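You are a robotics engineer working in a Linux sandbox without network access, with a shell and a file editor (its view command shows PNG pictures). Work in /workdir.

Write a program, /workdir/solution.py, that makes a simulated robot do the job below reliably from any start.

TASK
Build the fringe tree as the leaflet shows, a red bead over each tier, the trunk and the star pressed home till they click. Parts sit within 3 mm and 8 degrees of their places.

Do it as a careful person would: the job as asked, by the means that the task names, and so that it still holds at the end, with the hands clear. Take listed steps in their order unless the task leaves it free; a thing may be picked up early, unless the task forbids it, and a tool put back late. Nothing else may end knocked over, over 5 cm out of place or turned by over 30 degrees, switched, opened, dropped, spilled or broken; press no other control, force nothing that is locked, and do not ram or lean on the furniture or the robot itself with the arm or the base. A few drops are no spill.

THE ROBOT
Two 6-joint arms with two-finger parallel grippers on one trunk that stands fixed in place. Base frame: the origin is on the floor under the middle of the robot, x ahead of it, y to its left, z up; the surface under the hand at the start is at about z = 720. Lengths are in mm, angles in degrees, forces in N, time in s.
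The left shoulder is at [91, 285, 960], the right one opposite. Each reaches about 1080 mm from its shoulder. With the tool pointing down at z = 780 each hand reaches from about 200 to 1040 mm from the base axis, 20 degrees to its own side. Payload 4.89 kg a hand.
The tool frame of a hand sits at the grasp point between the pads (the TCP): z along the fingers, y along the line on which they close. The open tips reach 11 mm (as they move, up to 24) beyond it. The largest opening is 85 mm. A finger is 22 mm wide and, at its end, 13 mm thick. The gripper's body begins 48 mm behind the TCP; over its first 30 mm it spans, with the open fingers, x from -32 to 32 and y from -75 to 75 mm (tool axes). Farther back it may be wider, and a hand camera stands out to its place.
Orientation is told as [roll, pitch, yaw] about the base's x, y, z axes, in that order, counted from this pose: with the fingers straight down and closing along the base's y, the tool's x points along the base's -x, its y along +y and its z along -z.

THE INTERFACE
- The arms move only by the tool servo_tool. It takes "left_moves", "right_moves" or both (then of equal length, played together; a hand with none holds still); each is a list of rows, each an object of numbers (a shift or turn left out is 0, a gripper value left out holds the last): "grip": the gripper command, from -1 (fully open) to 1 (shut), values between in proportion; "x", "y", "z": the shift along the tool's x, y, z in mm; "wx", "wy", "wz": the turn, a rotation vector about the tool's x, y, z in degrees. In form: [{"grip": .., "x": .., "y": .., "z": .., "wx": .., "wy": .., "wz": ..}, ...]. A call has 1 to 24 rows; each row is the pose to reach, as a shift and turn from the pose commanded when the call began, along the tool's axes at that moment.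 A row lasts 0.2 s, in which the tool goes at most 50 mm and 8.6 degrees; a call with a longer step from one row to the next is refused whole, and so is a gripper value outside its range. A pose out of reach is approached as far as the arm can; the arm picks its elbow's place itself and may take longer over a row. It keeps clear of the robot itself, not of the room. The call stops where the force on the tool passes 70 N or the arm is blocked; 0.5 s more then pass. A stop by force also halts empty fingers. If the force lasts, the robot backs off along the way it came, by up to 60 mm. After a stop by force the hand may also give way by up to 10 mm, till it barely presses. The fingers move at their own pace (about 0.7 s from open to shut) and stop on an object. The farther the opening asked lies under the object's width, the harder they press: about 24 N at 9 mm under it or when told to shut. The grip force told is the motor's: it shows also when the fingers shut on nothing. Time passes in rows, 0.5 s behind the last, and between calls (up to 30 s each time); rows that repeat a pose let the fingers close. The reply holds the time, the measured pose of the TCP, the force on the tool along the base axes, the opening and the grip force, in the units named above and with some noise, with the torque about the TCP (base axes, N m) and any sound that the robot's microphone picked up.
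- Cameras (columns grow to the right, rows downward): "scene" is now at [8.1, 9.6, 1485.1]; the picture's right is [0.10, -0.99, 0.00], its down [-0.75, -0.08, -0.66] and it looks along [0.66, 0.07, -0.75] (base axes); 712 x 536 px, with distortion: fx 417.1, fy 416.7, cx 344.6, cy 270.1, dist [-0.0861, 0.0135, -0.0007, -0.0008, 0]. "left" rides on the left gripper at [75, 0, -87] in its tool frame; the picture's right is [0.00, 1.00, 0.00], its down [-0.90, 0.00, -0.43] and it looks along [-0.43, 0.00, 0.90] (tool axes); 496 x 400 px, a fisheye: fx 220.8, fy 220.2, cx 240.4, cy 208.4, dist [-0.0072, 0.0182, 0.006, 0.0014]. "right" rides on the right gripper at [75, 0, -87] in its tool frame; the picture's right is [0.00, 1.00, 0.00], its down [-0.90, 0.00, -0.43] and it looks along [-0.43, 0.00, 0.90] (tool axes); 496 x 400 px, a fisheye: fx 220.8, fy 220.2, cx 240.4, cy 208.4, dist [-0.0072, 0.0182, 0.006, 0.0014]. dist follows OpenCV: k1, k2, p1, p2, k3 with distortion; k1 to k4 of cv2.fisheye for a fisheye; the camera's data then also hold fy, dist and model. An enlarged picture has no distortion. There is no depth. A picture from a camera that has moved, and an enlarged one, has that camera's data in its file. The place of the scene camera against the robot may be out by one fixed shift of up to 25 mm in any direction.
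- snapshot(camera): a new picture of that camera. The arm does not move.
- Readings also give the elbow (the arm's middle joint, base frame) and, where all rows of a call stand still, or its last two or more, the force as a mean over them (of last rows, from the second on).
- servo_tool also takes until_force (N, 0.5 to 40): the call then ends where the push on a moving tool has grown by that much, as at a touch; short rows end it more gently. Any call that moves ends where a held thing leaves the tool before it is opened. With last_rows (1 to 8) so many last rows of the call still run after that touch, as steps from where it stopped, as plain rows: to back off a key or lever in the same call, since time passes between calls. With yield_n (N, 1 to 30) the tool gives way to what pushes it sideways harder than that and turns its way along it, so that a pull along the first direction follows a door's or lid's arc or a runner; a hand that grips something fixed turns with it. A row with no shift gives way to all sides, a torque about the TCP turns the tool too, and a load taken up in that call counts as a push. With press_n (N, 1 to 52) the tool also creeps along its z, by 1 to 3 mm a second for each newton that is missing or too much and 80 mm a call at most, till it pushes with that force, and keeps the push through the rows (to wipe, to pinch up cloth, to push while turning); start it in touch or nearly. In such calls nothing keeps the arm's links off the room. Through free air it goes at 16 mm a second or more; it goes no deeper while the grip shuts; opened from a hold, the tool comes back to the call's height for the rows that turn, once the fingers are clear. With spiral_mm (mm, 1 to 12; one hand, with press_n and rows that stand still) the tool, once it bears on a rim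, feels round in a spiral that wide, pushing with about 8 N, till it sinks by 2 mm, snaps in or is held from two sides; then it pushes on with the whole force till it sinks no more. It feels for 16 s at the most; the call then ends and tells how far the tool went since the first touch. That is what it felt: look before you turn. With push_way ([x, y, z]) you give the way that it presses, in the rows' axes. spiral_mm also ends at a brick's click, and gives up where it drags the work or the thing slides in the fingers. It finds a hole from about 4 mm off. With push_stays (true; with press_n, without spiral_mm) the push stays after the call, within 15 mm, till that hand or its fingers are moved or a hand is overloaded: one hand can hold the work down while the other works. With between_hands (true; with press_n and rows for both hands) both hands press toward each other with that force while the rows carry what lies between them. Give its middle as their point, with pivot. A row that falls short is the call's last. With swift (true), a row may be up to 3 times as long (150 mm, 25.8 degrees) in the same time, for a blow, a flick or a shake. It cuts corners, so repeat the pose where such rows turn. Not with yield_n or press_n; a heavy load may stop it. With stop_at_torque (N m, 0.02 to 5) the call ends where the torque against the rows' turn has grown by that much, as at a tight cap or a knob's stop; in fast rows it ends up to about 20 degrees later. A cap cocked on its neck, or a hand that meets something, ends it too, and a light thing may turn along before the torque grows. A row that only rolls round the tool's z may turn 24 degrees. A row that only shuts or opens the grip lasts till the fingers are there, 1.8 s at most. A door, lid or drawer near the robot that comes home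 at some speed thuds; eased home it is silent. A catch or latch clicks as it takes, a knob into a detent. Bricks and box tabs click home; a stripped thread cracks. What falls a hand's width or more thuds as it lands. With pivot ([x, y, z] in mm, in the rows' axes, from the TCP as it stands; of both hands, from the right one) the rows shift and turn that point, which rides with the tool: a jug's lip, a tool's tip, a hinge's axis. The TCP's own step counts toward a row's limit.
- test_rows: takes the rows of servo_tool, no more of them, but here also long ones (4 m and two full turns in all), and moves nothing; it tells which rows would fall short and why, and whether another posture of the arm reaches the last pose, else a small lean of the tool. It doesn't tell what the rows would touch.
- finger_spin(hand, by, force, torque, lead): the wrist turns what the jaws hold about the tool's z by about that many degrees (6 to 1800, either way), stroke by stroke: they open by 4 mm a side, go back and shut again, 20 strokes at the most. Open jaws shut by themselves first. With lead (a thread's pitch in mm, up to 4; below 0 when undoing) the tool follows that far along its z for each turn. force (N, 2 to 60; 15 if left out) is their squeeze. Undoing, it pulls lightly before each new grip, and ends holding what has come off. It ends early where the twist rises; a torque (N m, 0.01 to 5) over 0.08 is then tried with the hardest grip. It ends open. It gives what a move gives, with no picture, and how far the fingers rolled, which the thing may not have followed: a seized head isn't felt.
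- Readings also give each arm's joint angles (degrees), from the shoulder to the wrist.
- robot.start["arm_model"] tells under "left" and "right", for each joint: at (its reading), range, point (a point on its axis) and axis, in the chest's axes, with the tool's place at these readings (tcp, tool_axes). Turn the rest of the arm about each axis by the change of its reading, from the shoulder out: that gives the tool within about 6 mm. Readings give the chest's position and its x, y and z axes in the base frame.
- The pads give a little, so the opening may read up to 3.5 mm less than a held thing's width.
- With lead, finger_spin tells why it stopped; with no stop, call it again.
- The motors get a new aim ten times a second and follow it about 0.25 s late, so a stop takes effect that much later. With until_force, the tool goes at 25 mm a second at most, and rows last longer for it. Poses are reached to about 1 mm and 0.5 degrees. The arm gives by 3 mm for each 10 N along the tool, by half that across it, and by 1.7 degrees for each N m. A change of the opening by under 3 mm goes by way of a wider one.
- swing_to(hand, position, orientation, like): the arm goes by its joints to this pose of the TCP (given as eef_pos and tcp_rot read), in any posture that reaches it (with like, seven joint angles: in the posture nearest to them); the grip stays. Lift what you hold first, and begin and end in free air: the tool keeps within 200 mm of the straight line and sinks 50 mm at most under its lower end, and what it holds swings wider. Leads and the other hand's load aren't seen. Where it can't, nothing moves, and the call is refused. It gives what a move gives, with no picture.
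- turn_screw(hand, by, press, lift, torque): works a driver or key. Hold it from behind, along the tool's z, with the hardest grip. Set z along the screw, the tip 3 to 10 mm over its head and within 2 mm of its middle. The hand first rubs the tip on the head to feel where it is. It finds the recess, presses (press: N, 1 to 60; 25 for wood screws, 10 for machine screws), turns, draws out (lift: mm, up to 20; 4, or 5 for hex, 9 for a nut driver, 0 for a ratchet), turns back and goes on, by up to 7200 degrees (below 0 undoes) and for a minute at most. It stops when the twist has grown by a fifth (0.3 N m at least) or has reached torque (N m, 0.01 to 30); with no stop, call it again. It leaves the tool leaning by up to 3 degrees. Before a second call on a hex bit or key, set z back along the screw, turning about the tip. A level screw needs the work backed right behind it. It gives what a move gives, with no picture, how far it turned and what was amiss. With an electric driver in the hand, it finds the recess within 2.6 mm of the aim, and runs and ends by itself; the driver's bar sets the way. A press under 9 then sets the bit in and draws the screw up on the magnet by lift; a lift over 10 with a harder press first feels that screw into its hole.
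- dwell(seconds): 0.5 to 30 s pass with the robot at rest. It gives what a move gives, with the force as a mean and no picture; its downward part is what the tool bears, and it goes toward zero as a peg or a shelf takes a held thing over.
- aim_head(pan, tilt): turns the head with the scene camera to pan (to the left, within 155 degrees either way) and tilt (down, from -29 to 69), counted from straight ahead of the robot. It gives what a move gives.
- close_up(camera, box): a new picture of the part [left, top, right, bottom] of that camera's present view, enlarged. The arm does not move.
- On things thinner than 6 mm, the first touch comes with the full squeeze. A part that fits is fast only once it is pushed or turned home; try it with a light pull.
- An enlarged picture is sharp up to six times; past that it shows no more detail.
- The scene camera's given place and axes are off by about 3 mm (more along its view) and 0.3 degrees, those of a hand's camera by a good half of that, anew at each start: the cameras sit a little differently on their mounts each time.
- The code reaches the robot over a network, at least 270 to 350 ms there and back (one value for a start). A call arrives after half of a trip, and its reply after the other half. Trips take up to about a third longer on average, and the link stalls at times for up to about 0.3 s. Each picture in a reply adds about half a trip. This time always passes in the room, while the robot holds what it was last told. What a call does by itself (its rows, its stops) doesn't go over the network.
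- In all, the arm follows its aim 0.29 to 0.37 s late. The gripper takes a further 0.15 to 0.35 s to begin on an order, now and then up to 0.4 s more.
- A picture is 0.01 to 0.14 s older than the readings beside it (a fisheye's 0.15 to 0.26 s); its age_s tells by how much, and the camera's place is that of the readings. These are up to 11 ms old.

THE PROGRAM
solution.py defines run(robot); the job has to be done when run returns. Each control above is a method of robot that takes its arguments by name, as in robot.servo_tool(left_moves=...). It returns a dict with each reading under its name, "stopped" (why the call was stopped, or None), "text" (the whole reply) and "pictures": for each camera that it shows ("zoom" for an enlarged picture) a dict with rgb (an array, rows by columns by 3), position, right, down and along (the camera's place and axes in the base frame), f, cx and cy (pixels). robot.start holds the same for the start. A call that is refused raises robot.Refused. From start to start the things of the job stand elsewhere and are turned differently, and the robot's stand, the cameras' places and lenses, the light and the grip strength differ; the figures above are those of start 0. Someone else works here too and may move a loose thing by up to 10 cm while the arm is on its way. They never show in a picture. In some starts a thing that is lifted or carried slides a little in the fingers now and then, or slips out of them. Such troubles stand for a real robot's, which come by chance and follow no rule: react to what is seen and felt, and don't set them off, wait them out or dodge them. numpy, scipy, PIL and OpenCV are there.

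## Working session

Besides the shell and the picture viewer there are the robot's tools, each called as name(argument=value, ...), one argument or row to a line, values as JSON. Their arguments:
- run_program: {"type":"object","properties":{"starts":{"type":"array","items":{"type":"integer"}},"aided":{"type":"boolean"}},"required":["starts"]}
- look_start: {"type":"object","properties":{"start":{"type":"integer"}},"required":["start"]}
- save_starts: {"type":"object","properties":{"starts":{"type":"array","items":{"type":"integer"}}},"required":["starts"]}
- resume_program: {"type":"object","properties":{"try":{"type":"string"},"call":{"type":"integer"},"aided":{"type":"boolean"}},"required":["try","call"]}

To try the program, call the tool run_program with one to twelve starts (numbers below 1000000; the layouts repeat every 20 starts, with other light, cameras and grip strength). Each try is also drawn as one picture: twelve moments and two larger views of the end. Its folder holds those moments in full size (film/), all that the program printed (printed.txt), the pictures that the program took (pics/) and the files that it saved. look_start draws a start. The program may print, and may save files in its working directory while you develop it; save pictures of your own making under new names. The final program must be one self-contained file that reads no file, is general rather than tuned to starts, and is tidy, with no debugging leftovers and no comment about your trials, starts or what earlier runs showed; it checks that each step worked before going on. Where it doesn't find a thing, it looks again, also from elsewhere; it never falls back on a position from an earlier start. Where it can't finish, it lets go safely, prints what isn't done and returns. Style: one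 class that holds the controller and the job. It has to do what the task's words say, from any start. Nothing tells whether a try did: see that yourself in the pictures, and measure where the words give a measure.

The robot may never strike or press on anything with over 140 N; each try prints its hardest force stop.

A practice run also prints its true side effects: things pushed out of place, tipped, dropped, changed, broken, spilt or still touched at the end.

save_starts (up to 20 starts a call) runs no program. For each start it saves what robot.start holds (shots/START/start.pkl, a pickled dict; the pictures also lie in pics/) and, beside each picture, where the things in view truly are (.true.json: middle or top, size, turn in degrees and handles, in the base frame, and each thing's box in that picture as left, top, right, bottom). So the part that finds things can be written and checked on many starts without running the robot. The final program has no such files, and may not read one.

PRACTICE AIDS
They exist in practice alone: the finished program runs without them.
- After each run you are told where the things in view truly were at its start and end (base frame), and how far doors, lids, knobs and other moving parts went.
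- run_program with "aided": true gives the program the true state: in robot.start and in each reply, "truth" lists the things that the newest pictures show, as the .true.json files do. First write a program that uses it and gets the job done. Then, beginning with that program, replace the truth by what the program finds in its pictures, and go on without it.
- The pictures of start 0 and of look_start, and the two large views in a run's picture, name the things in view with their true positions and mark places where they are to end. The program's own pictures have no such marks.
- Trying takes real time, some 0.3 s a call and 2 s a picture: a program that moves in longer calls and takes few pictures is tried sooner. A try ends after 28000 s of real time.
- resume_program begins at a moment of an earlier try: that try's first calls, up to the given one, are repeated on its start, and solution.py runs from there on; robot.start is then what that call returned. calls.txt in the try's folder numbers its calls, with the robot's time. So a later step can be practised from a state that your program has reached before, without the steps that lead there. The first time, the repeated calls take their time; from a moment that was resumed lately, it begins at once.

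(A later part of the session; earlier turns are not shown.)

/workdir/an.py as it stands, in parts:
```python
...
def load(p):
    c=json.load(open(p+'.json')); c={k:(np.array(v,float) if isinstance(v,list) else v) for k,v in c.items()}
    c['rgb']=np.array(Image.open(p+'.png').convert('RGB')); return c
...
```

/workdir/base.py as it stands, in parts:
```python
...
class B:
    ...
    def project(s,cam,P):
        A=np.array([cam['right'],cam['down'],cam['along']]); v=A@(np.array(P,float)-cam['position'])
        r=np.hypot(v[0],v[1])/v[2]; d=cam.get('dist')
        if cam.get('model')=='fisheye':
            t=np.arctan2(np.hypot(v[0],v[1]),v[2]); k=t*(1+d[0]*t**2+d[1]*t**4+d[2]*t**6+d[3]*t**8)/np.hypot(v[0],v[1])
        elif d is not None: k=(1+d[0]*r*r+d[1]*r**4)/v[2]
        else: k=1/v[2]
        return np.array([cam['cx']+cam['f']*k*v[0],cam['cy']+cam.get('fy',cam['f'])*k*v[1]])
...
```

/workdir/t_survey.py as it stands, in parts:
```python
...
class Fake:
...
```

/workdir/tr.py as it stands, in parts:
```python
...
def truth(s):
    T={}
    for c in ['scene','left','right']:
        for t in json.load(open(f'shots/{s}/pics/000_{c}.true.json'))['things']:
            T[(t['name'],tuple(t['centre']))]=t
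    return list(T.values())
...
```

```bash
cd /workdir && sed -n 331,800p core.py
```

```text
                      'trunk': [(0, 0, z, 12) for z in np.linspace(5, TRUNK, 8)]}[name]
        return [(*(place + axes @ point[:3]), point[3]) for point in points]

    def gap_to_unknown(self, spheres):
        """The gap to places that weren't seen as bare table, where something as tall as a leaflet may stand."""
        if self.unknown is None:
            aside = np.zeros(len(spheres))
        else:
            aside = ndimage.map_coordinates(self.unknown, (spheres[:, :2] + [0, 1000]).T / 10, order=1, mode='nearest')
        return np.hypot(aside, (spheres[:, 2] - self.table - 270).clip(0)) + 15

    def feasible(self, hand, poses):
        """Asks the robot whether this arm reaches the poses."""
        working, self.hand = self.hand, hand
        way = self.swing(self.pose(), poses[0], 500)[1::3] + list(poses)
        rows = self.rows_for(way[-24:])
        self.hand = working
        try:
            return 'fall short' not in self.call('test_rows', **{hand + '_moves': rows})['text']
        except self.robot.Refused:
            return True

    # ------------------------------------------------------------------ pictures

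    @staticmethod
    def tones(view, blur=.7):
        """A picture as two log colour ratios and log brightness."""
        level = np.log(cv2.GaussianBlur(view['rgb'].astype(np.float32), (0, 0), blur) + 6)
        return np.dstack([level[..., 0] - level[..., 1], level[..., 2] - level[..., 1], level.mean(axis=2)])

    def grey_of(self, view):
        tones = self.tones(view)
        height, width = tones.shape[:2]
        rows = slice(height // 2, height * 3 // 4) if view.get('model') != 'fisheye' else slice(height // 8, height // 2)
        return np.r_[np.median(tones[rows, width // 4:width * 3 // 4, :2].reshape(-1, 2), axis=0), 0]

    def prepared(self, picture, camera):
        """A picture with its camera's pose corrected and its colours set against the table."""
        error = self.mount_error[camera]
        axes = np.array([picture['right'], picture['down'], picture['along']], float)
        shift = error[:3] if camera == 'scene' else axes.T @ error[:3]
        return dict(picture, place=picture['position'] + shift, axes=turned(error[3:]).T @ axes,
                    tones=(self.tones(picture) - self.grey[camera]).astype(np.float32))

    def snapshot(self, camera):
        self.lenses[camera] = self.call('snapshot', camera=camera)['pictures'][camera]
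        return self.prepared(self.lenses[camera], camera)

    def zoom(self, camera, point, half):
        """An enlarged picture of what lies within half mm of a point."""
        lens = self.lenses[camera]
        if camera == 'scene':
            view = self.prepared(lens, camera)
        else:
            place, axes = self.pose(camera)
            view = dict(lens, place=place + axes @ CAMERA_PLACE, axes=CAMERA_AXES @ axes.T)
        height, width = lens['rgb'].shape[:2]
        middle = self.project(view, point[None])[0]
        size = np.clip(lens['f'] * np.arctan2(half, np.linalg.norm(point - view['place'])), height / 12, height * .3)
        size = np.array([size * width / height, size])
        middle = np.clip(middle, size, [width, height] - size)
        box = [int(value) for value in np.r_[middle - size, middle + size]]
        return self.prepared(self.call('close_up', camera=camera, box=box)['pictures']['zoom'], camera)

    @staticmethod
    def project(view, points):
        local = (points - view['place']) @ view['axes'].T
        flat = local[:, :2] / np.maximum(local[:, 2:], 1e-3)
        radius = np.linalg.norm(flat, axis=1, keepdims=True) + 1e-9
        if view.get('model') == 'fisheye':
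            angle = np.arctan(radius)
            flat = flat * angle / radius * np.polyval([*view['dist'][::-1], 1], angle ** 2)
        elif view.get('dist') is not None:
            flat = flat * np.polyval([view['dist'][1], view['dist'][0], 1], radius ** 2)
        return flat * [view['f'], view.get('fy', view['f'])] + [view['cx'], view['cy']]

    @staticmethod
    def ground(view, pixels, height):
        """Where the rays through some pixels meet a level plane."""
        lens = np.array([[view['f'], 0, view['cx']], [0, view.get('fy', view['f']), view['cy']], [0, 0, 1]])
        undo = cv2.fisheye.undistortPoints if view.get('model') == 'fisheye' else cv2.undistortPoints
        flat = undo(np.array(pixels, float).reshape(-1, 1, 2), lens, np.array(view.get('dist', [0.] * 4), float))
        rays = np.column_stack([flat[:, 0], np.ones(len(flat))]) @ view['axes']
        return view['place'] + rays * (height - view['place'][2]) / np.minimum(rays[:, 2:], -1e-3)

    # ------------------------------------------------------------------ fitting outlines

    def outline(self, view, name, place, axes, span):
        """Samples of a part's outline: points of the part, outward normals in the picture, colours."""
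        pieces = []
        for points, colour, sign in SHAPES[name]:
            world = place + points @ axes.T
            depth = (world - view['place']) @ view['axes'][2]
            facing = (view['place'] - world[0]) @ axes[:, 2] > .3 * depth[0]
            if depth.min() > 12 and (sign > 0 or facing):
                pixels = self.project(view, world)
                order = cv2.convexHull(pixels.astype(np.float32), returnPoints=False).ravel()
                pieces.append((points[order], pixels[order], depth[order], colour, sign))
        samples = [(np.zeros((0, 3)), np.zeros((0, 2)), np.zeros(0, str))]
        for index, (points, pixels, depth, colour, sign) in enumerate(pieces):
            sides = np.roll(pixels, -1, axis=0) - pixels
            lengths = np.linalg.norm(sides, axis=1) + 1e-9
            ends = np.cumsum(lengths)
            marks = np.linspace(0, ends[-1], int(np.clip(ends[-1] / 4, 16, 110)), endpoint=False)
            side = np.searchsorted(ends, marks, 'right')
            after = (side + 1) % len(points)
            share = 1 - (ends[side] - marks) / lengths[side]
            spots = pixels[side] + sides[side] * share[:, None]
            share = share * depth[side] / (share * depth[side] + (1 - share) * depth[after])
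            on_part = points[side] + (points[after] - points[side]) * share[:, None]
            normals = sign * sides[side][:, ::-1] * [1, -1] / lengths[side, None]
            keep = (spots > 5).all(axis=1) & (spots < np.array(view['rgb'].shape[1::-1]) - 6).all(axis=1)
            keep &= (on_part[:, 2] >= span[0]) & (on_part[:, 2] <= span[1])
            for other, (_, cover, _, shade, solid) in enumerate(pieces):
                if other != index and sign > 0 and solid > 0 and (shade == colour or other < index):
                    edges = np.roll(cover, -1, axis=0) - cover
                    to = (spots + normals * 1.5)[:, None] - cover
                    keep &= (edges[:, 0] * to[..., 1] - edges[:, 1] * to[..., 0] < 0).any(axis=1)
            samples.append((on_part[keep], normals[keep], np.full(keep.sum(), colour)))
        return [np.concatenate(column) for column in zip(*samples)]

    @staticmethod
    def sample(image, pixels):
        pixels = pixels.astype(np.float32)
        return cv2.remap(image, pixels[..., 0], pixels[..., 1], cv2.INTER_LINEAR, borderMode=cv2.BORDER_REPLICATE)

    @staticmethod
    def unlike(tones, colour):
        """How far tones are from a colour: 0 if they match it, 1 if they are clearly something else."""
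        scale = .25 + .25 * np.hypot(*colour[:2])
        distance = np.linalg.norm(tones[..., :2] - colour[:2], axis=-1)
        if len(colour) > 2:
            distance = np.hypot(distance, .3 * (tones[..., 2] - colour[2]))
        return np.minimum(distance / scale, 1).astype(np.float32)

    def best_shift(self, view, spots, normals, colours, reach):
        """The shift in the picture, within reach pixels, that lays an outline best on its colours."""
        step = max(1.5, reach / 45)
        line = np.arange(-int(reach / step), int(reach / step) + 1) * step
        shifts = np.stack(np.meshgrid(line, line), axis=-1).reshape(-1, 1, 2)
        score = -np.linalg.norm(shifts[:, 0], axis=1) / reach * .05
        for colour in set(colours):
            image = self.unlike(view['tones'], np.array(COLOURS[colour]))
            chosen = np.flatnonzero(colours == colour)[::max(1, len(spots) // 120)]
            outside, inside = (self.sample(image, shifts + spots[chosen] + normals[chosen] * depth)
                               for depth in (step + 1, -step - 1))
            score += (outside - inside - .3 * inside).mean(axis=1) / len(set(colours))
        return shifts[score.argmax(), 0]

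    def edges(self, view, spots, normals, colours, reach):
        """How far along each normal the part's edge lies, and whether there is one."""
        steps = np.arange(-reach - 4, reach + 4.1, .5)
        pixels = spots[:, None] + normals[:, None] * steps[:, None]
        tones = self.sample(view['tones'], pixels)
        foreign = np.zeros(tones.shape[:2], np.float32)
        for colour in set(colours):
            chosen = colours == colour
            inner = tones[chosen][:, (steps > -5) & (steps < -1)].reshape(-1, 3)
            like = self.unlike(inner, np.array(COLOURS[colour])) < .8
            shade = np.median(inner[like], axis=0) if like.mean() > .15 else np.array(COLOURS[colour])
            foreign[chosen] = self.unlike(tones[chosen], shade)
        smooth = ndimage.uniform_filter1d(foreign, 5, axis=1)
        rise = smooth[:, 8:] - smooth[:, :-8]
        at = (rise[:, 4:-4] - .15 * np.abs(steps[8:-8]) / reach).argmax(axis=1) + 8
        rows = np.arange(len(spots))
        found = (rise[rows, at - 4] > .2) & (smooth[rows, at - 6] < .65)
        rgb = self.sample(view['rgb'].astype(np.float32), pixels)[rows[:, None], at[:, None] + np.arange(-6, 7)]
        slope = np.diff((rgb * (rgb[:, -1:] - rgb[:, :1])).sum(axis=2), axis=1).clip(0) ** 2 + 1e-9
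        return steps[at] + (slope * np.arange(-2.75, 3, .5)).sum(axis=1) / slope.sum(axis=1), found

    def fit(self, views, name, place, axes, slack, reach=5., span=(-99, 999)):
        """Fits a part to its outline in some pictures, starting within reach mm of it.

        The slack tells how far the part may be from the guess along and about its own axes.
        Returns the place, the axes and the share of the outline that was confirmed.
        """
        slack = np.array(slack, float)
        change = np.zeros(6)

        def posed(values):
            return place + axes @ values[:3], axes @ turned(values[3:])

        def pixels(view, points, values):
            origin, frame = posed(values)
            return self.project(view, origin + points @ frame.T)

        for stage, width in enumerate((0, 10, 6, 4, 3, 3)):
            blocks, confirmed = [], []
            for view in views:
                points, normals, colours = self.outline(view, name, *posed(change), span)
                if len(points) < 8:
                    return place, axes, 0.
                spots = pixels(view, points, change)
                scale = view['f'] / np.linalg.norm(posed(change)[0] + posed(change)[1] @ points.mean(axis=0) - view['place'])
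                slopes = np.column_stack([((pixels(view, points, change + step) - spots) * normals).sum(axis=1) / .01
                                          for step in np.eye(6) * .01])
                noise = np.hypot(.5, scale * np.where(colours == 'green', .9, .07))
                if stage == 0:
                    offsets = normals @ self.best_shift(view, spots, normals, colours, max(reach * scale, 3))
                    found = np.ones(len(points), bool)
                    slopes[:, 3:] = 0
                    noise = noise + 2
                else:
                    offsets, found = self.edges(view, spots, normals, colours, width * np.clip(scale / 2, .4, 1))
                blocks.append((slopes, offsets, noise, found / max(1, len(points) / 20)))
                near = found & (np.abs(offsets) < 2.5 * noise)
                confirmed += [near[colours == colour].mean() for colour in set(colours)]
            slopes, offsets, noise, weights = (np.concatenate(column) for column in zip(*blocks))
            step = np.zeros(6)
            for spread in (width + 2, width / 2 + 1, 2, 1.5) if stage else (1e3,):
                weight = weights / noise ** 2 / (1 + ((offsets - slopes @ step) / (spread * noise)) ** 2) ** 2
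                step = np.linalg.solve(slopes.T @ (slopes * weight[:, None]) + np.diag(slack ** -2),
                                       slopes.T @ (weight * offsets) - change / slack ** 2)
            change = change + step
        return (*posed(change), float(np.mean(confirmed)))

    # ------------------------------------------------------------------ the table

    def bare_table(self, view):
        """The mask of the smooth grey surface."""
        tones = cv2.GaussianBlur(view['tones'], (0, 0), .7)
        centre = np.zeros(tones.shape[:2], np.uint8)
        corners = np.array([[x, y, self.table] for x, y in ((330, -300), (330, 300), (700, 300), (700, -300))])
        centre = cv2.fillConvexPoly(centre, self.project(view, corners).astype(np.int32), 1) > 0
        level = tones[..., 2] - np.median(tones[..., 2][centre])
        slope = np.hypot(cv2.Sobel(level, cv2.CV_32F, 1, 0), cv2.Sobel(level, cv2.CV_32F, 0, 1)) / 8
        smooth = (slope < .03) & (np.linalg.norm(tones[..., :2], axis=2) < .18) & (level < .5)
        labels = ndimage.label(ndimage.binary_opening(smooth, np.ones((3, 3))))[0]
        counts = np.bincount(labels[centre], minlength=2)
        counts[0] = 0
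        return np.isin(labels, np.flatnonzero(counts > .1 * counts.max()))

    def blobs(self, view, mask, table, height):
        """Patches of a colour on the table: their outline at a height, width across the view, and near end."""
        for contour in cv2.findContours(mask.astype(np.uint8), cv2.RETR_EXTERNAL, cv2.CHAIN_APPROX_NONE)[0]:
            if len(contour) < 7:
                continue
            points = self.ground(view, contour[:, 0], self.table + height)
            middle = points.mean(axis=0)
            if not 150 < middle[0] < 1080 or abs(middle[1]) > 800:
                continue
            patch = cv2.fillConvexPoly(np.zeros(mask.shape, np.uint8), cv2.convexHull(contour), 1)
            ring = cv2.dilate(patch, np.ones((21, 21))) > cv2.dilate(patch, np.ones((9, 9)))
            away = unit((middle - view['place']) * [1, 1, 0])
            along, across = (points - middle) @ away, (points - middle) @ np.cross(UP, away)
            pixel = np.linalg.norm(middle - view['place']) / view['f']
            yield {'points': points, 'away': away, 'width': np.ptp(across) + pixel, 'length': np.ptp(along) + pixel,
                   'near': middle + away * along.min() + np.cross(UP, away) * (across.min() + across.max()) / 2,
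                   'middle': middle, 'free': table[ring].mean(), 'solid': mask[patch > 0].mean()}

    def read_table(self, view):
        """Finds the stand and the loose parts in a picture of the whole table."""
        red, blue = view['tones'][..., 0], view['tones'][..., 1]
        table = self.bare_table(view)
        level = np.eye(3)
        things, stands = [], []

        def add(name, place, axes=level):
            things.append({'name': name, 'place': place, 'axes': axes})

        for blob in self.blobs(view, (red > .22) & (blue < -.1) & (blue > -.8), table, 25):
            if 95 < blob['width'] < 165 and blob['free'] > .3 and not self.stack:
                guess = np.r_[(blob['near'] + blob['away'] * 55)[:2], self.table + STAND_TOP]
                stands.append(self.fit([view], 'stand', guess, level, (50, 50, .1, .1, .1, .1), 40))
        if stands and max(stand[2] for stand in stands) > .5:
            self.stand = max(stands, key=lambda stand: stand[2])[0]
        for blob in self.blobs(view, (red < -.14) & (blue < -.14), table, 2):
            if 42 < blob['width'] < 160 and blob['free'] > .3 and blob['solid'] > .6:
                fits = {name: self.fit([view], name, np.r_[(blob['near'] + blob['away'] * radius)[:2],
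                                                           self.table + height - HUB], level, (30, 30, .1, .1, .1, .1), 8)
                        for name, (radius, height) in TIERS.items() if abs(2 * radius - blob['width']) < 30}
                name = max(fits, key=lambda name: fits[name][2] - abs(2 * TIERS[name][0] - blob['width']) / 50)
                add(name, fits[name][0])
        for blob in self.blobs(view, (red > .62) & (blue > -.45), table, BEAD / 2):
            if 11 < blob['width'] < 30 and blob['length'] < 42 and blob['free'] > .25:
                add('bead', blob['middle'] - UP * BEAD / 2)
        for blob in self.blobs(view, (blue < -.75) & (red > 0) & (red < .45), table, HOLDER_TOP + 28):
            if 14 < blob['width'] < 80 and blob['length'] > 30 and blob['free'] > .1:
                add('star', blob['middle'] - UP * 28)
        trunks = []
        for blob in self.blobs(view, (red > .25) & (blue < -.1) & (blue > -.8), table, HOLDER_TOP):
            if 10 < blob['width'] < 32 and blob['length'] > 30 and blob['free'] > .1 and not self.trunk:
                guess = blob['near'] + blob['away'] * 9 - UP * FOOT
                trunks.append(self.fit([view], 'trunk', guess, level, (20, 20, .1, .1, .1, .1), 10, (FOOT, TRUNK)))
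        if trunks and max(trunk[2] for trunk in trunks) > .35:
            add('trunk', max(trunks, key=lambda trunk: trunk[2])[0])
        return things, table

    def survey(self):
        """Maps the table with both arms out of the way."""
        self.park()
        view = self.snapshot('scene')
        self.things, table = self.read_table(view)
        if self.trunk:
            self.things = [thing for thing in self.things if np.linalg.norm((thing['place'] - self.stand)[:2]) > 70]
        trunk, star = self.loose('trunk'), self.loose('star')
        if trunk and star:
            self.holder = np.linspace(trunk[0]['place'], star[0]['place'], 3)
        if star and len(self.holder):
            along = self.holder[0] - self.holder[-1]
            star[0]['axes'] = turned(UP * np.degrees(np.arctan2(-along[0], along[1])))
        self.map_unknown(view, table)

    def map_unknown(self, view, table):
        """Keeps, on a 10 mm grid, the distance to whatever is neither bare table nor a part of the kit."""
        known = table.astype(np.uint8)
        for x, y, radius, top in self.obstacles()[3:]:
            post = lathe((radius + 18, self.table), (radius + 18, top + 8)) + [x, y, 0]
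            cv2.fillConvexPoly(known, cv2.convexHull(self.project(view, post).astype(np.int32)), 1)
        x, y = np.mgrid[0:1300:10, -1000:1000:10]
        cells = self.project(view, np.column_stack([x.ravel(), y.ravel(), np.full(x.size, self.table)]))
        free = self.sample(known, cells.reshape(*x.shape, 2)) > 0
        taken = ndimage.binary_opening(~free & (x > 400) | (x > 1150), np.ones((4, 4)))
        self.unknown = ndimage.distance_transform_edt(~taken) * 10

    def loose(self, name):
        return [thing for thing in self.things if thing['name'] == name]

    # ------------------------------------------------------------------ calibration

    def calibrate(self, hand):
        """Finds how a hand camera sits on its mount, by measuring the stand from several sides."""
        self.use(hand)
        stand = self.stand

        def stance(azimuth, lean, distance, ahead=0.):
            axes = leaning(azimuth, lean)
            return stand - axes @ (CAMERA_PLACE + distance * (CAMERA_AXES[2] - ahead * CAMERA_AXES[1])), axes

        heading = np.degrees(self.heading(hand, stand - self.arms[hand]['base']))
        side = -HANDS[hand]
        readings = []
        for turn, lean, distance, ahead in ((50, 50, 330, .3), (50, 50, 190, 0), (110, 0, 200, .15), (190, 25, 190, 0)):
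            options = [stance(heading + side * (turn + extra), lean, distance + further, ahead)
                       for further in (0, 60, 130) for extra in (0, -20, 20, 40, 60)]
            options = [pose for pose in options if self.clearance(hand, *pose) > 25]
            if not options:
                continue
            self.travel(*options[0], opening=85)
            view = self.zoom(hand, stand, 100 if not readings else 70)
            place, _, share = self.fit([view], 'stand', stand, np.eye(3), (50, 50, 30, .01, .01, .01), 45)
            if share < .6:
                raise RuntimeError('the %s camera does not find the stand' % hand)
            readings.append((view, place))
            stand = place
        if len(readings) < 3:
            raise RuntimeError('the %s arm cannot look round the stand' % hand)
        rows, values = [np.diag([1e-3] * 3 + [1 / 3] * 3 + [1 / .25] * 3 + [1 / .003])], [np.zeros(10)]
        for view, place in readings:
            ray = place - view['place']
            weight = (np.eye(3) - .8 * np.outer(unit(ray), unit(ray))) / .15
            turning = np.radians(np.cross(view['axes'], ray)).T
            rows.append(weight @ np.column_stack([np.eye(3), -view['axes'].T, -turning, ray]))
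            values.append(weight @ (place - stand))
        rows, values = np.vstack(rows), np.concatenate(values)
        solution = np.linalg.lstsq(rows, values, rcond=None)[0]
        self.residual = rows @ solution - values
        if np.abs(self.residual).max() > 8:
            raise RuntimeError('the stand moved while the %s camera measured it' % hand)
        self.mount_error[hand] += solution[3:9]
        self.stand = stand + solution[:3]
        self.table = self.stand[2] - STAND_TOP

    def align_scene(self):
        """Shifts the scene camera so that it sees the stand where the hand measured it."""
        self.park()
        view = self.zoom('scene', self.stand, 100)
        place, _, share = self.fit([view], 'stand', self.stand, np.eye(3), (50, 50, 50, .01, .01, .01), 45)
        if share < .6 or np.linalg.norm(self.mount_error['scene'][:3] + self.stand - place) > 45:
            raise RuntimeError('the scene camera does not see the stand where the hand did')
        self.mount_error['scene'][:3] += self.stand - place

    # ------------------------------------------------------------------ picking up

    @staticmethod
    def grasp_pose(name, place, axes):
        """The tool's pose that sets the lower corner of the pads on a part's axis."""
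        width, height = GRASPS[name]
        tool = axes @ leaning(0)
        tip = np.sqrt(57.15 ** 2 - (width / 2 - 5.1) ** 2) - 32.9
        return place + axes[:, 2] * height - tool @ [-11, 0, tip], tool

    def plan_pick(self, things):
        """Chooses a part, an arm and the side from which it comes."""
        options = []
        for thing in things:
            spins = (0, 180) if thing['name'] == 'star' else range(0, 360, 10)
            for hand in HANDS:
                for spin in spins:
                    axes = thing['axes'] @ turned(UP * spin)
                    place, tool = self.grasp_pose(thing['name'], thing['place'], axes)
                    ease = min(self.skeleton(hand, place + UP * rise, tool)[1] for rise in (0, 280))
                    if ease > 0:
                        gap = self.clearance(hand, place, tool, thing)
                        toward = tool[:2, 2] @ unit(place - self.arms[hand]['base'])[:2]
                        score = min(gap, 28) + 12 * ease + 10 * (hand == self.hand) + 3 * toward
                        options.append((score, gap, thing, hand, axes))
        options.sort(key=lambda option: -option[0])
        for _, gap, thing, hand, axes in [option for option in options if option[1] > 2][:1]:
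            return thing, hand, axes
        raise RuntimeError('no arm can get at the %s' % things[0]['name'])

    def locate(self, thing, axes, reach):
        """Measures a loose part with the hand camera; returns its axes."""
        name, place = thing['name'], thing['place']
        size, centre, span = self.framing(name)
        view = self.zoom(self.hand, place + axes[:, 2] * centre, size + reach)
        slack = (40, 40, .3, .3, .3, 15 if name == 'star' else .01)
        place, axes, share = self.fit([view], name, place, axes, slack, reach, span)
        if share < .5:
            raise RuntimeError('the %s is not where it was' % name)
        thing['place'] = place
        return axes

    @staticmethod
    def framing(name):
        """The half size and the middle of what a hand camera should take in of a part, and the heights to fit."""
        if name in TIERS:
            return TIERS[name][0] * .8, 0, (-99, 99)
        return {'bead': (14, 7, (-99, 99)), 'star': (32, 35, (-99, 99)), 'trunk': (35, 80, (FOOT, 138))}[name]

    def pick(self, name):
        if not self.loose(name):
            raise RuntimeError('no %s is to be seen' % name)
        thing, hand, axes = self.plan_pick(self.loose(name))
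        self.use(hand)
        width = GRASPS[name][0]
        place, tool = self.grasp_pose(name, thing['place'], axes)
        back = axes[:, 0] * (-70 if name == 'trunk' else -25)
        self.travel(place + back + UP * (90 if name == 'trunk' else 110), tool, opening=width + 18)
        axes = self.locate(thing, axes, 30)
        place, tool = self.grasp_pose(name, thing['place'], axes)
        self.move(place + (back * .5 + UP * 15 if name == 'trunk' else UP * (45 if name == 'star' else 22)), tool)
        axes = self.locate(thing, axes, 6)
        place, tool = self.grasp_pose(name, thing['place'], axes)
        self.move(place + UP * 3, tool, 50)
        self.move(place, tool, 10, until_force=4)
        self.settle(place, tool, .8)
        self.set_opening(SHUT)
        if not width - 4.5 < self.opening() < width + 2.5:
            raise RuntimeError('the fingers missed the %s' % name)
        self.things.remove(thing)
        self.hold(name, thing['place'], axes)
        rise = {'trunk': FOOT + 6, 'star': 16}.get(name, 0)
        if rise:
            self.move(self.pose()[0] + UP * rise, tool, 25)

    def hold(self, name, place, axes):
        origin, tool = self.pose()
        self.held = (name, tool.T @ (place - origin), tool.T @ axes)

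    def load(self):
        """The pose of the held part."""
        origin, tool = self.pose()
        return origin + tool @ self.held[1], tool @ self.held[2]

    def carrying(self, place, axes):
        """The tool's pose that gives the held part a pose."""
        tool = axes @ self.held[2].T
        return place - tool @ self.held[1], tool

    def inspect(self, *views):
        """Measures how the part lies in the fingers."""
        name = self.held[0]
        if self.opening() < GRASPS[name][0] - 5:
            raise RuntimeError('the %s slipped out of the fingers' % name)
        place, axes = self.load()
        size, centre, span = self.framing(name)
        views = [self.zoom(self.hand, place + axes[:, 2] * centre, size + 8), *views]
        slack = (4, 1, 3, 1, 6, 1 if name == 'star' else .01)
```

```bash
cd /workdir && cat t_survey.py tr.py an.py mont.py; ls runs; ls shots/0 shots/0/pics; cat shots/0/pics/000_scene.true.json | head -c 3000
```

```text
import pickle,glob,json,time,sys
from core import *
from an import load
from tr import truth
from PIL import Image
class Fake:
    def __init__(s,n): s.start=pickle.load(open(f'shots/{n}/start.pkl','rb'))
NM={'spacer bead':'bead','tree trunk':'trunk','wooden star':'star','tree stand':'stand'}
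def make(n,pic=None):
    j=FringeTree(Fake(n)); pic=pic or j.lenses['scene']
    j.park=lambda:None; j.snapshot=lambda c:j.prepared(pic,'scene'); j.survey(); return j
def check(n,j):
    T=[(NM.get(t['name'],t['name'].replace(' fringe','')),np.array(t['centre'][:2])) for t in truth(n)]
    T=[t for t in T if t[0] in SHAPES]
    F=[(t['name'],t['place'][:2]) for t in j.things]+([('stand',j.stand[:2])] if j.stand is not None else [])
    E=[];miss=[]
    for nm,p in T:
        c=[(np.linalg.norm(q-p),i) for i,(k,q) in enumerate(F) if k==nm]
        if c and min(c)[0]<45: E.append(F.pop(min(c)[1])[1]-p)
        else: miss.append((nm,p))
    E=np.array(E); print(n,'bias',E.mean(0).round(),'max',np.abs(E-E.mean(0)).max().round(),'miss',miss,'extra',[(k,q.round()) for k,q in F])
if __name__=='__main__':
    for n in range(20): check(n,make(n))
    ims=[]
    for d in sorted(glob.glob('runs/007*')):
        n=int(d.split('start')[1]); t=time.time(); j=make(n,load(d+'/pics/008_scene')); check(n,j); ims.append(np.clip(j.unknown*2,0,255)[::-1,::-1])
    print(time.time()-t)
    Image.fromarray(np.vstack([np.hstack(ims[i:i+4]) for i in range(0,12,4)]).astype('u1')).save('/tmp/a.png')
import json,pickle
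def truth(s):
    T={}
    for c in ['scene','left','right']:
        for t in json.load(open(f'shots/{s}/pics/000_{c}.true.json'))['things']:
            T[(t['name'],tuple(t['centre']))]=t
    return list(T.values())
if __name__=='__main__':
  for s in range(20):
    st=pickle.load(open(f'shots/{s}/start.pkl','rb'))
    print(s,st['left_eef_pos'],st['right_eef_pos'],st['head pan, tilt'],st['chest position'],st['pictures']['scene']['position'])
    for t in sorted(truth(s),key=lambda t:t['name']):
        print('   ',t['name'],t['centre'],t['size'],t['yaw'],t['tilt'],t['foot_top_z']) if 'arch' not in t['name'] and (s<4 or 'bead' not in t['name'] and 'tier' not in t['name']) else 0
import json,numpy as np,cv2
from PIL import Image
def load(p):
    c=json.load(open(p+'.json')); c={k:(np.array(v,float) if isinstance(v,list) else v) for k,v in c.items()}
    c['rgb']=np.array(Image.open(p+'.png').convert('RGB')); return c
def ray(c,u,v):
    return c['along']+c['right']*(u-c['cx'])/c['f']+c['down']*(v-c['cy'])/c['f']
def onplane(c,u,v,n,d):
    r=ray(c,u,v); n=np.array(n,float); return c['position']+r*(d-n@c['position'])/(n@r)
def rect(c,o,ex,ey,half,res):
    """resample the picture on the plane through o, with grid ticks"""
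    o,ex,ey=map(lambda a:np.array(a,float),(o,ex,ey))
    a=np.arange(-half[0],half[0],res); b=np.arange(half[1],-half[1],-res)
    P=o+a[None,:,None]*ex+b[:,None,None]*ey-c['position']
    z=P@c['along']; u=c['cx']+c['f']*(P@c['right'])/z; v=c['cy']+c['f']*(P@c['down'])/z
    im=cv2.remap(c['rgb'],u.astype('f4'),v.astype('f4'),cv2.INTER_CUBIC)
    return im
def grid(im,half,res,step,off=(0,0)):
    im=im.copy()
    for k in np.arange(-400,400,step):
        x=int(round((k+half[0])/res)); y=int(round((half[1]-k)/res))
        if 0<=x<im.shape[1]:
            im[::4,x]=(0,255,255); cv2.putText(im,'%g'%(k+off[0]),(x+1,10),0,.35,(255,0,255),1)
        if 0<=y<im.shape[0]:
            im[y,::4]=(0,255,255); cv2.putText(im,'%g'%(k+off[1]),(0,y-1),0,.35,(255,0,255),1)
    return im
import sys
from PIL import Image
def mont(files,out,cols=2,w=None):
    ims=[Image.open(f).convert('RGB') for f in files]
    if w: ims=[i.resize((w,int(i.height*w/i.width)),Image.LANCZOS) for i in ims]
    W=max(i.width for i in ims);H=max(i.height for i in ims)
    rows=(len(ims)+cols-1)//cols
    m=Image.new('RGB',(W*cols,H*rows))
    for k,i in enumerate(ims): m.paste(i,((k%cols)*W,(k//cols)*H))
    m.save(out)
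if __name__=='__main__':
    mont(sys.argv[4:],sys.argv[1],int(sys.argv[2]),int(sys.argv[3]) or None)
002_start0
003_start0
004_start0
005_start0
006_start0
007_start0
007_start1
007_start10
007_start12
007_start16
007_start17
007_start18
007_start2
007_start3
007_start5
007_start7
007_start9
shots/0:
pics
start.pkl

shots/0/pics:
000_left.json
000_left.png
000_left.true.json
000_right.json
000_right.png
000_right.true.json
000_scene.json
000_scene.png
000_scene.true.json
{"time_s": 0.0, "things": [{"name": "tree stand", "centre": [543.0, 151.0, 743.0], "size": [125.0, 125.0, 46.0], "yaw": 165.0, "tilt": 0, "foot_top_z": [720.0, 766.0], "box": [277, 283, 336, 337]}, {"name": "largest fringe tier", "centre": [713.0, 34.0, 744.0], "size": [134.0, 134.0, 48.0], "yaw": 86.0, "tilt": 0, "foot_top_z": [720.0, 768.0], "box": [340, 246, 392, 286]}, {"name": "spacer bead", "centre": [562.0, 281.0, 727.0], "size": [21.0, 21.0, 15.0], "yaw": -162.0, "tilt": 0, "foot_top_z": [720.0, 735.0], "box": [248, 299, 257, 309]}, {"name": "large fringe tier", "centre": [723.0, 221.0, 742.0], "size": [116.0, 116.0, 44.0], "yaw": 47.0, "tilt": 0, "foot_top_z": [720.0, 764.0], "box": [269, 241, 313, 273]}, {"name": "spacer bead", "centre": [437.0, 297.0, 727.0], "size": [21.0, 21.0, 15.0], "yaw": 3.0, "tilt": 0, "foot_top_z": [720.0, 735.0], "box": [226, 346, 236, 357]}, {"name": "medium fringe tier", "centre": [453.0, -21.0, 740.0], "size": [98.0, 98.0, 40.0], "yaw": -76.0, "tilt": 0, "foot_top_z": [720.0, 760.0], "box": [361, 340, 406, 380]}, {"name": "spacer bead", "centre": [753.0, 436.0, 727.0], "size": [21.0, 21.0, 15.0], "yaw": -37.0, "tilt": 0, "foot_top_z": [720.0, 735.0], "box": [209, 236, 217, 244]}, {"name": "small fringe tier", "centre": [635.0, 418.0, 738.0], "size": [79.0, 79.0, 36.0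], "yaw": 132.0, "tilt": 0, "foot_top_z": [720.0, 756.0], "box": [190, 264, 222, 288]}, {"name": "spacer bead", "centre": [524.0, 406.0, 727.0], "size": [21.0, 21.0, 15.0], "yaw": 92.0, "tilt": 0, "foot_top_z": [720.0, 735.0], "box": [190, 308, 199, 317]}, {"name": "smallest fringe tier", "centre": [401.0, -136.0, 736.0], "size": [61.0, 61.0, 33.0], "yaw": -179.0, "tilt": 0, "foot_top_z": [720.0, 753.0], "box": [426, 375, 455, 402]}, {"name": "spacer bead", "centre": [513.0, 351.0, 727.0], "size": [21.0, 21.0, 15.0], "yaw": 69.0, "tilt": 0, "foot_top_z": [720.0, 735.0], "box": [212, 314, 221, 324]}, {"name": "tree trunk", "centre": [826.0, -186.0, 832.0], "size": [18.0, 18.0, 212.0], "yaw": -64.0, "tilt": 0, "foot_top_z": [726.0, 938.0], "box": [450, 209, 461, 234]}, {"name": "wooden star", "centre": [754.0, -221.0, 779.0], "size": [53.0, 16.0, 59.0], "yaw": -64.0, "tilt": 0, "foot_top_z": [750.0, 809.0], "box": [464, 234, 484, 255]}, {"name": "blue cord arch", "centre": [665.0, 621.0, 770.0], "size": [83.0, 12.0, 86.0], "yaw": 0.0, "tilt": 0, "foot_top_z": [727.0, 813.0], "box": [115, 231, 138, 267]}, {"name": "green cord arch", "centre": [665.0, 665.0, 784.0], "size": [137.0, 12.0, 114.0], "yaw": 0.0, "tilt": 0, "foot_top_z": [727.0, 841.0], "box": [90, 219, 127, 275]}, {"name": "orange cord arch", "centre": [665.0, 709.0, 798.0], "size": [193.0, 12.0, 142.0], "yaw": 0.0, "tilt": 0, "foot_top_z": [727.0, 869.0], "box": [65, 205, 117, 283]}]}
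```

```bash
cd /workdir && sed -n 801,940p core.py
```

```text
        place, axes, share = self.fit(views, name, place, axes, slack, 7, span)
        if share < .4:
            raise RuntimeError('the %s is not seen in the fingers' % name)
        self.hold(name, place, axes)

    # ------------------------------------------------------------------ building

    def plan_approach(self, top, seat, back):
        """The level axes in which the held part comes to the tree: at ease, clear and with little turning."""
        hand, options = self.hand, []
        origin, tool = self.pose()
        for azimuth in range(0, 360, 10):
            axes = turned(UP * azimuth)
            poses = [self.carrying(place, axes) for place in (top - axes[:, 0] * back, top, seat)]
            ease = min(self.skeleton(hand, *pose)[1] for pose in poses)
            if ease > 0:
                gap = min(self.clearance(hand, *poses[0]), self.clearance(hand, *poses[2], target=self.trunk or True) + 12)
                score = min(gap, 20) + 20 * ease - .15 * len(self.swing((origin, tool), poses[0], 1e3))
                if self.held[0] == 'star':
                    score -= 40 * abs(axes[:2, 0] @ unit(top[:2]))
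                options.append((score, azimuth))
        if not options:
            raise RuntimeError('the %s arm cannot reach the tree' % hand)
        return turned(UP * max(options)[1])

    def on_trunk(self, height):
        return self.trunk[0] + self.trunk[1][:, 2] * height

    def find_tip(self, reach):
        """Measures the top of the trunk with the hand camera."""
        view = self.zoom(self.hand, self.on_trunk(TRUNK - 15), 30 + reach)
        low = max(COLLAR_TOP + self.stack + 1, TRUNK - 75)
        place, axes, share = self.fit([view], 'trunk', *self.trunk, (30, 30, .4, .3, .3, .01), reach, (low, TRUNK))
        if share < .45:
            raise RuntimeError('the top of the trunk is not where it was')
        self.trunk = (place, axes)
        self.stand = np.r_[place[:2], self.stand[2]]

    def lower(self, place, axes, speed, force):
        """Lowers the held part till it meets a force; returns how far short of the place it is."""
        self.move(*self.carrying(place, axes), speed, until_force=force)
        return self.load()[0][2] - place[2]

    def press(self, force):
        """Presses the held part straight down; tells whether it clicked."""
        way = self.pose()[1].T @ -UP
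        self.play([self.pose()] * 10, press_n=force, push_way=[float(value) for value in way])
        return self.clicked

    def let_go(self):
        name = self.held[0]
        self.held = None
        self.set_opening(GRASPS[name][0] + 16)
        place, tool = self.pose()
        self.move(place - tool[:, 2] * 70, speed=100)

    def plant_trunk(self):
        self.pick('trunk')
        axes = self.plan_approach(self.stand + UP * 35, self.stand - UP * FOOT, 45)
        self.travel(*self.carrying(self.stand + UP * 35 - axes[:, 0] * 45, axes))
        self.inspect()
        view = self.zoom(self.hand, self.stand, 85)
        self.stand, _, share = self.fit([view], 'stand', self.stand, np.eye(3), (40, 40, .2, .01, .01, .01), 25)
        if share < .4:
            raise RuntimeError('the stand is not where it was')
        self.move(*self.carrying(self.stand + UP * 4, axes), 60)
        self.settle(*self.carrying(self.stand + UP * 4, axes))
        self.clicked = False
        self.lower(self.stand - UP * 6, axes, 8, 6)
        self.lower(self.stand - UP * FOOT, axes, 12, 8)
        for force in (15, 25, 35):
            if self.press(force):
                break
        self.trunk = (self.stand - UP * FOOT, np.eye(3))
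        self.let_go()

    def thread(self, name):
        """Leads a tier or a bead down the trunk to the top of the stack."""
        self.pick(name)
        radius, skirt = (TIERS[name][0], TIERS[name][1] - HUB) if name in TIERS else (20, 0)
        seat = COLLAR_TOP + self.stack
        over, back = TRUNK + skirt + 18, 60 + radius * .75
        axes = self.plan_approach(self.on_trunk(over), self.on_trunk(seat), back)
        self.travel(*self.carrying(self.on_trunk(over) - axes[:, 0] * back, axes))
        self.inspect()
        self.find_tip(10)
        way = [self.pose()] + [self.carrying(self.on_trunk(height), axes) for height in (over, TRUNK + 4)]
        self.play(self.line(*way[:2], 100) + self.line(*way[1:], 60) + way[-1:])
        self.settle(*way[-1])
        self.lower(self.on_trunk(SHOULDER + 3), axes, 12, 4)
        self.lower(self.on_trunk(SHOULDER - 6), axes, 8, 6)
        self.lower(self.on_trunk(seat + 4), axes, 25, 8)
        short = self.lower(self.on_trunk(seat - 3), axes, 6, 4) - 3
        if abs(short) > 3:
            raise RuntimeError('the %s did not reach its seat' % name)
        self.stack += HUB if name in TIERS else BEAD
        self.let_go()

    def crown(self):
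        self.pick('star')
        axes = self.plan_approach(self.on_trunk(TRUNK + 18), self.on_trunk(SHOULDER), 85)
        self.travel(*self.carrying(self.on_trunk(TRUNK + 18) - axes[:, 0] * 85, axes))
        self.inspect()
        self.find_tip(10)
        self.move(*self.carrying(self.on_trunk(TRUNK + 18), axes), 80)
        self.zoom('scene', self.on_trunk(TRUNK + 25), 60)
        self.move(*self.carrying(self.on_trunk(TRUNK + 4), axes), 40)
        self.settle(*self.carrying(self.on_trunk(TRUNK + 4), axes))
        self.clicked = False
        self.lower(self.on_trunk(SHOULDER), axes, 6, 6)
        for force in (10, 18, 28):
            if self.press(force):
                break
        self.let_go()

    def prepare(self):
        for hand in HANDS:
            self.hand = hand
            self.park()
        self.call('aim_head', pan=0, tilt=49)
        self.survey()
        for hand in HANDS:
            self.calibrate(hand)
        self.align_scene()
        self.survey()

    def build(self):
        self.prepare()
        self.plant_trunk()
        for tier in TIERS:
            self.thread(tier)
            self.thread('bead')
        self.crown()
        self.park()


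def run(robot):
    FringeTree(robot).build()
```

View /workdir/start0/pics/000_scene.png

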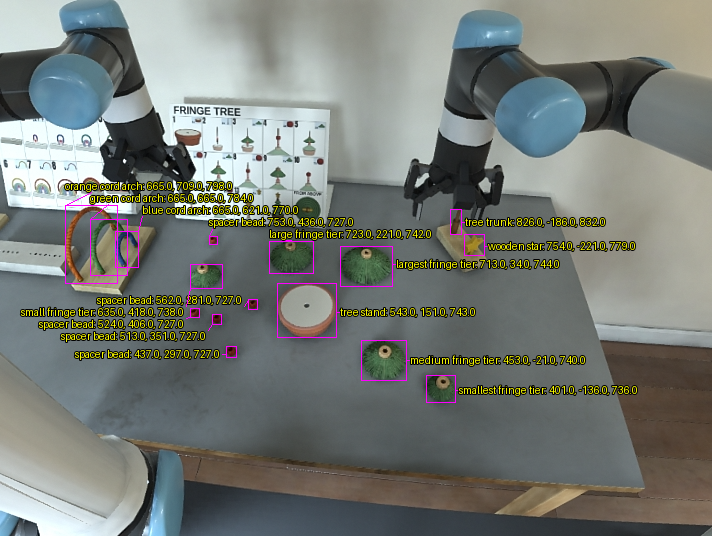

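```bash
cd /workdir && cat > t2.py <<'EOF'
from t_survey import *
import glob
ims=[]
cases=[(n,None) for n in (6,15,9)]+[(int(d.split('start')[1]),load(d+'/pics/008_scene')) for d in sorted(glob.glob('runs/007*'))]
for n,pic in cases:
    j=FringeTree(Fake(n)); v=j.prepared(pic or j.lenses['scene'],'scene')
    red,blue=v['tones'][...,0],v['tones'][...,1]; table=j.bare_table(v)
    T={t['name']:np.array(t['centre']) for t in truth(n)}
    tr,st=T.get('tree trunk'),T.get('wooden star')
    print(n,pic is not None,tr,st)
    for b in j.blobs(v,(red > .25) & (blue < -.1) & (blue > -.8), table, HOLDER_TOP):
        if tr is not None and np.linalg.norm(b['near'][:2]-tr[:2])<150: print('   trunk blob',(b['near'][:2]-tr[:2]).round(),round(b['width']),round(b['length']),round(b['free'],2))
    for b in j.blobs(v,(blue < -.75) & (red > 0) & (red < .45), table, HOLDER_TOP+28):
        if np.linalg.norm(b['near'][:2]-st[:2])<100: print('   star blob',(b['middle'][:2]-st[:2]).round(),round(b['width']),round(b['length']),round(b['free'],2))
    c=j.project(v,np.array([st+[30,0,40]]))[0].astype(int)
    im=v['rgb'][max(0,c[1]-60):c[1]+40,c[0]-50:c[0]+50]
    ims.append(cv2.resize(im,(300,300),interpolation=cv2.INTER_CUBIC))
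Image.fromarray(np.vstack([np.hstack(ims[i:i+5]) for i in range(0,15,5)])).save('/tmp/b.png')
EOF
python t2.py
```

```text
6 False [ 718. -288.  832.] [ 652. -243.  779.]
   trunk blob [-9. -2.] 18 64 0.38
   trunk blob [ 72. -37.] 7 127 0.62
   star blob [-5. -4.] 44 56 0.05
15 False [ 586. -230.  832.] [ 518. -188.  779.]
   trunk blob [-7. 17.] 18 210 0.71
   star blob [-1. 16.] 46 48 0.06
9 False [ 589. -222.  832.] [ 517. -187.  779.]
   trunk blob [-7. 10.] 18 216 0.73
   star blob [-1.  8.] 47 49 0.18
0 True [ 826. -186.  832.] [ 754. -221.  779.]
   trunk blob [-23.  -2.] 20 268 0.37
   star blob [-17.  -3.] 34 63 0.38
1 True [ 656. -308.  832.] [ 576. -298.  779.]
   trunk blob [-1. 16.] 20 158 0.63
   star blob [ 5. 15.] 42 56 0.31
10 True [ 615. -295.  832.] [ 546. -254.  779.]
   trunk blob [-15.  -5.] 19 222 0.73
   star blob [-9. -8.] 45 51 0.11
12 True [ 631. -243.  832.] [ 552. -255.  779.]
   trunk blob [-13.  21.] 19 221 0.73
   star blob [-7. 19.] 40 54 0.28
16 True [ 688. -276.  832.] [ 616. -240.  779.]
   trunk blob [-61.  30.] 31 23 0.18
   trunk blob [-19.  18.] 20 81 0.5
   trunk blob [ 62. -15.] 7 132 0.65
   star blob [-13.  16.] 44 52 0.14
17 True [ 698. -247.  832.] [ 626. -281.  779.]
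   trunk blob [-24.  -8.] 19 236 0.65
   star blob [-19.  -9.] 31 59 0.37
18 True [614. -87. 832.] [ 545. -128.  779.]
   trunk blob [-20.   3.] 18 66 0.4
   trunk blob [51. -7.] 8 121 0.87
   star blob [-14.   3.] 35 50 0.3
2 True [ 666. -330.  832.] [ 600. -376.  779.]
   trunk blob [3. 3.] 19 62 0.43
   trunk blob [ 82. -36.] 5 23 0.73
   star blob [6. 3.] 22 56 0.39
3 True [ 791. -383.  832.] [ 714. -364.  779.]
   trunk blob [-2.  7.] 18 72 0.48
   star blob [3. 6.] 39 61 0.32
5 True [ 709. -276.  832.] [ 637. -311.  779.]
   trunk blob [ 46. 142.] 12 8 0.24
   trunk blob [-19.  -3.] 20 252 0.73
   star blob [-13.  -4.] 30 63 0.4
7 True [ 763. -342.  832.] [ 685. -325.  779.]
   trunk blob [-12.  16.] 18 118 0.6
   star blob [-8. 16.] 40 59 0.33
9 True [ 589. -222.  832.] [ 517. -187.  779.]
   trunk blob [-9. 11.] 19 207 0.69
   star blob [-2.  9.] 47 48 0.08
```

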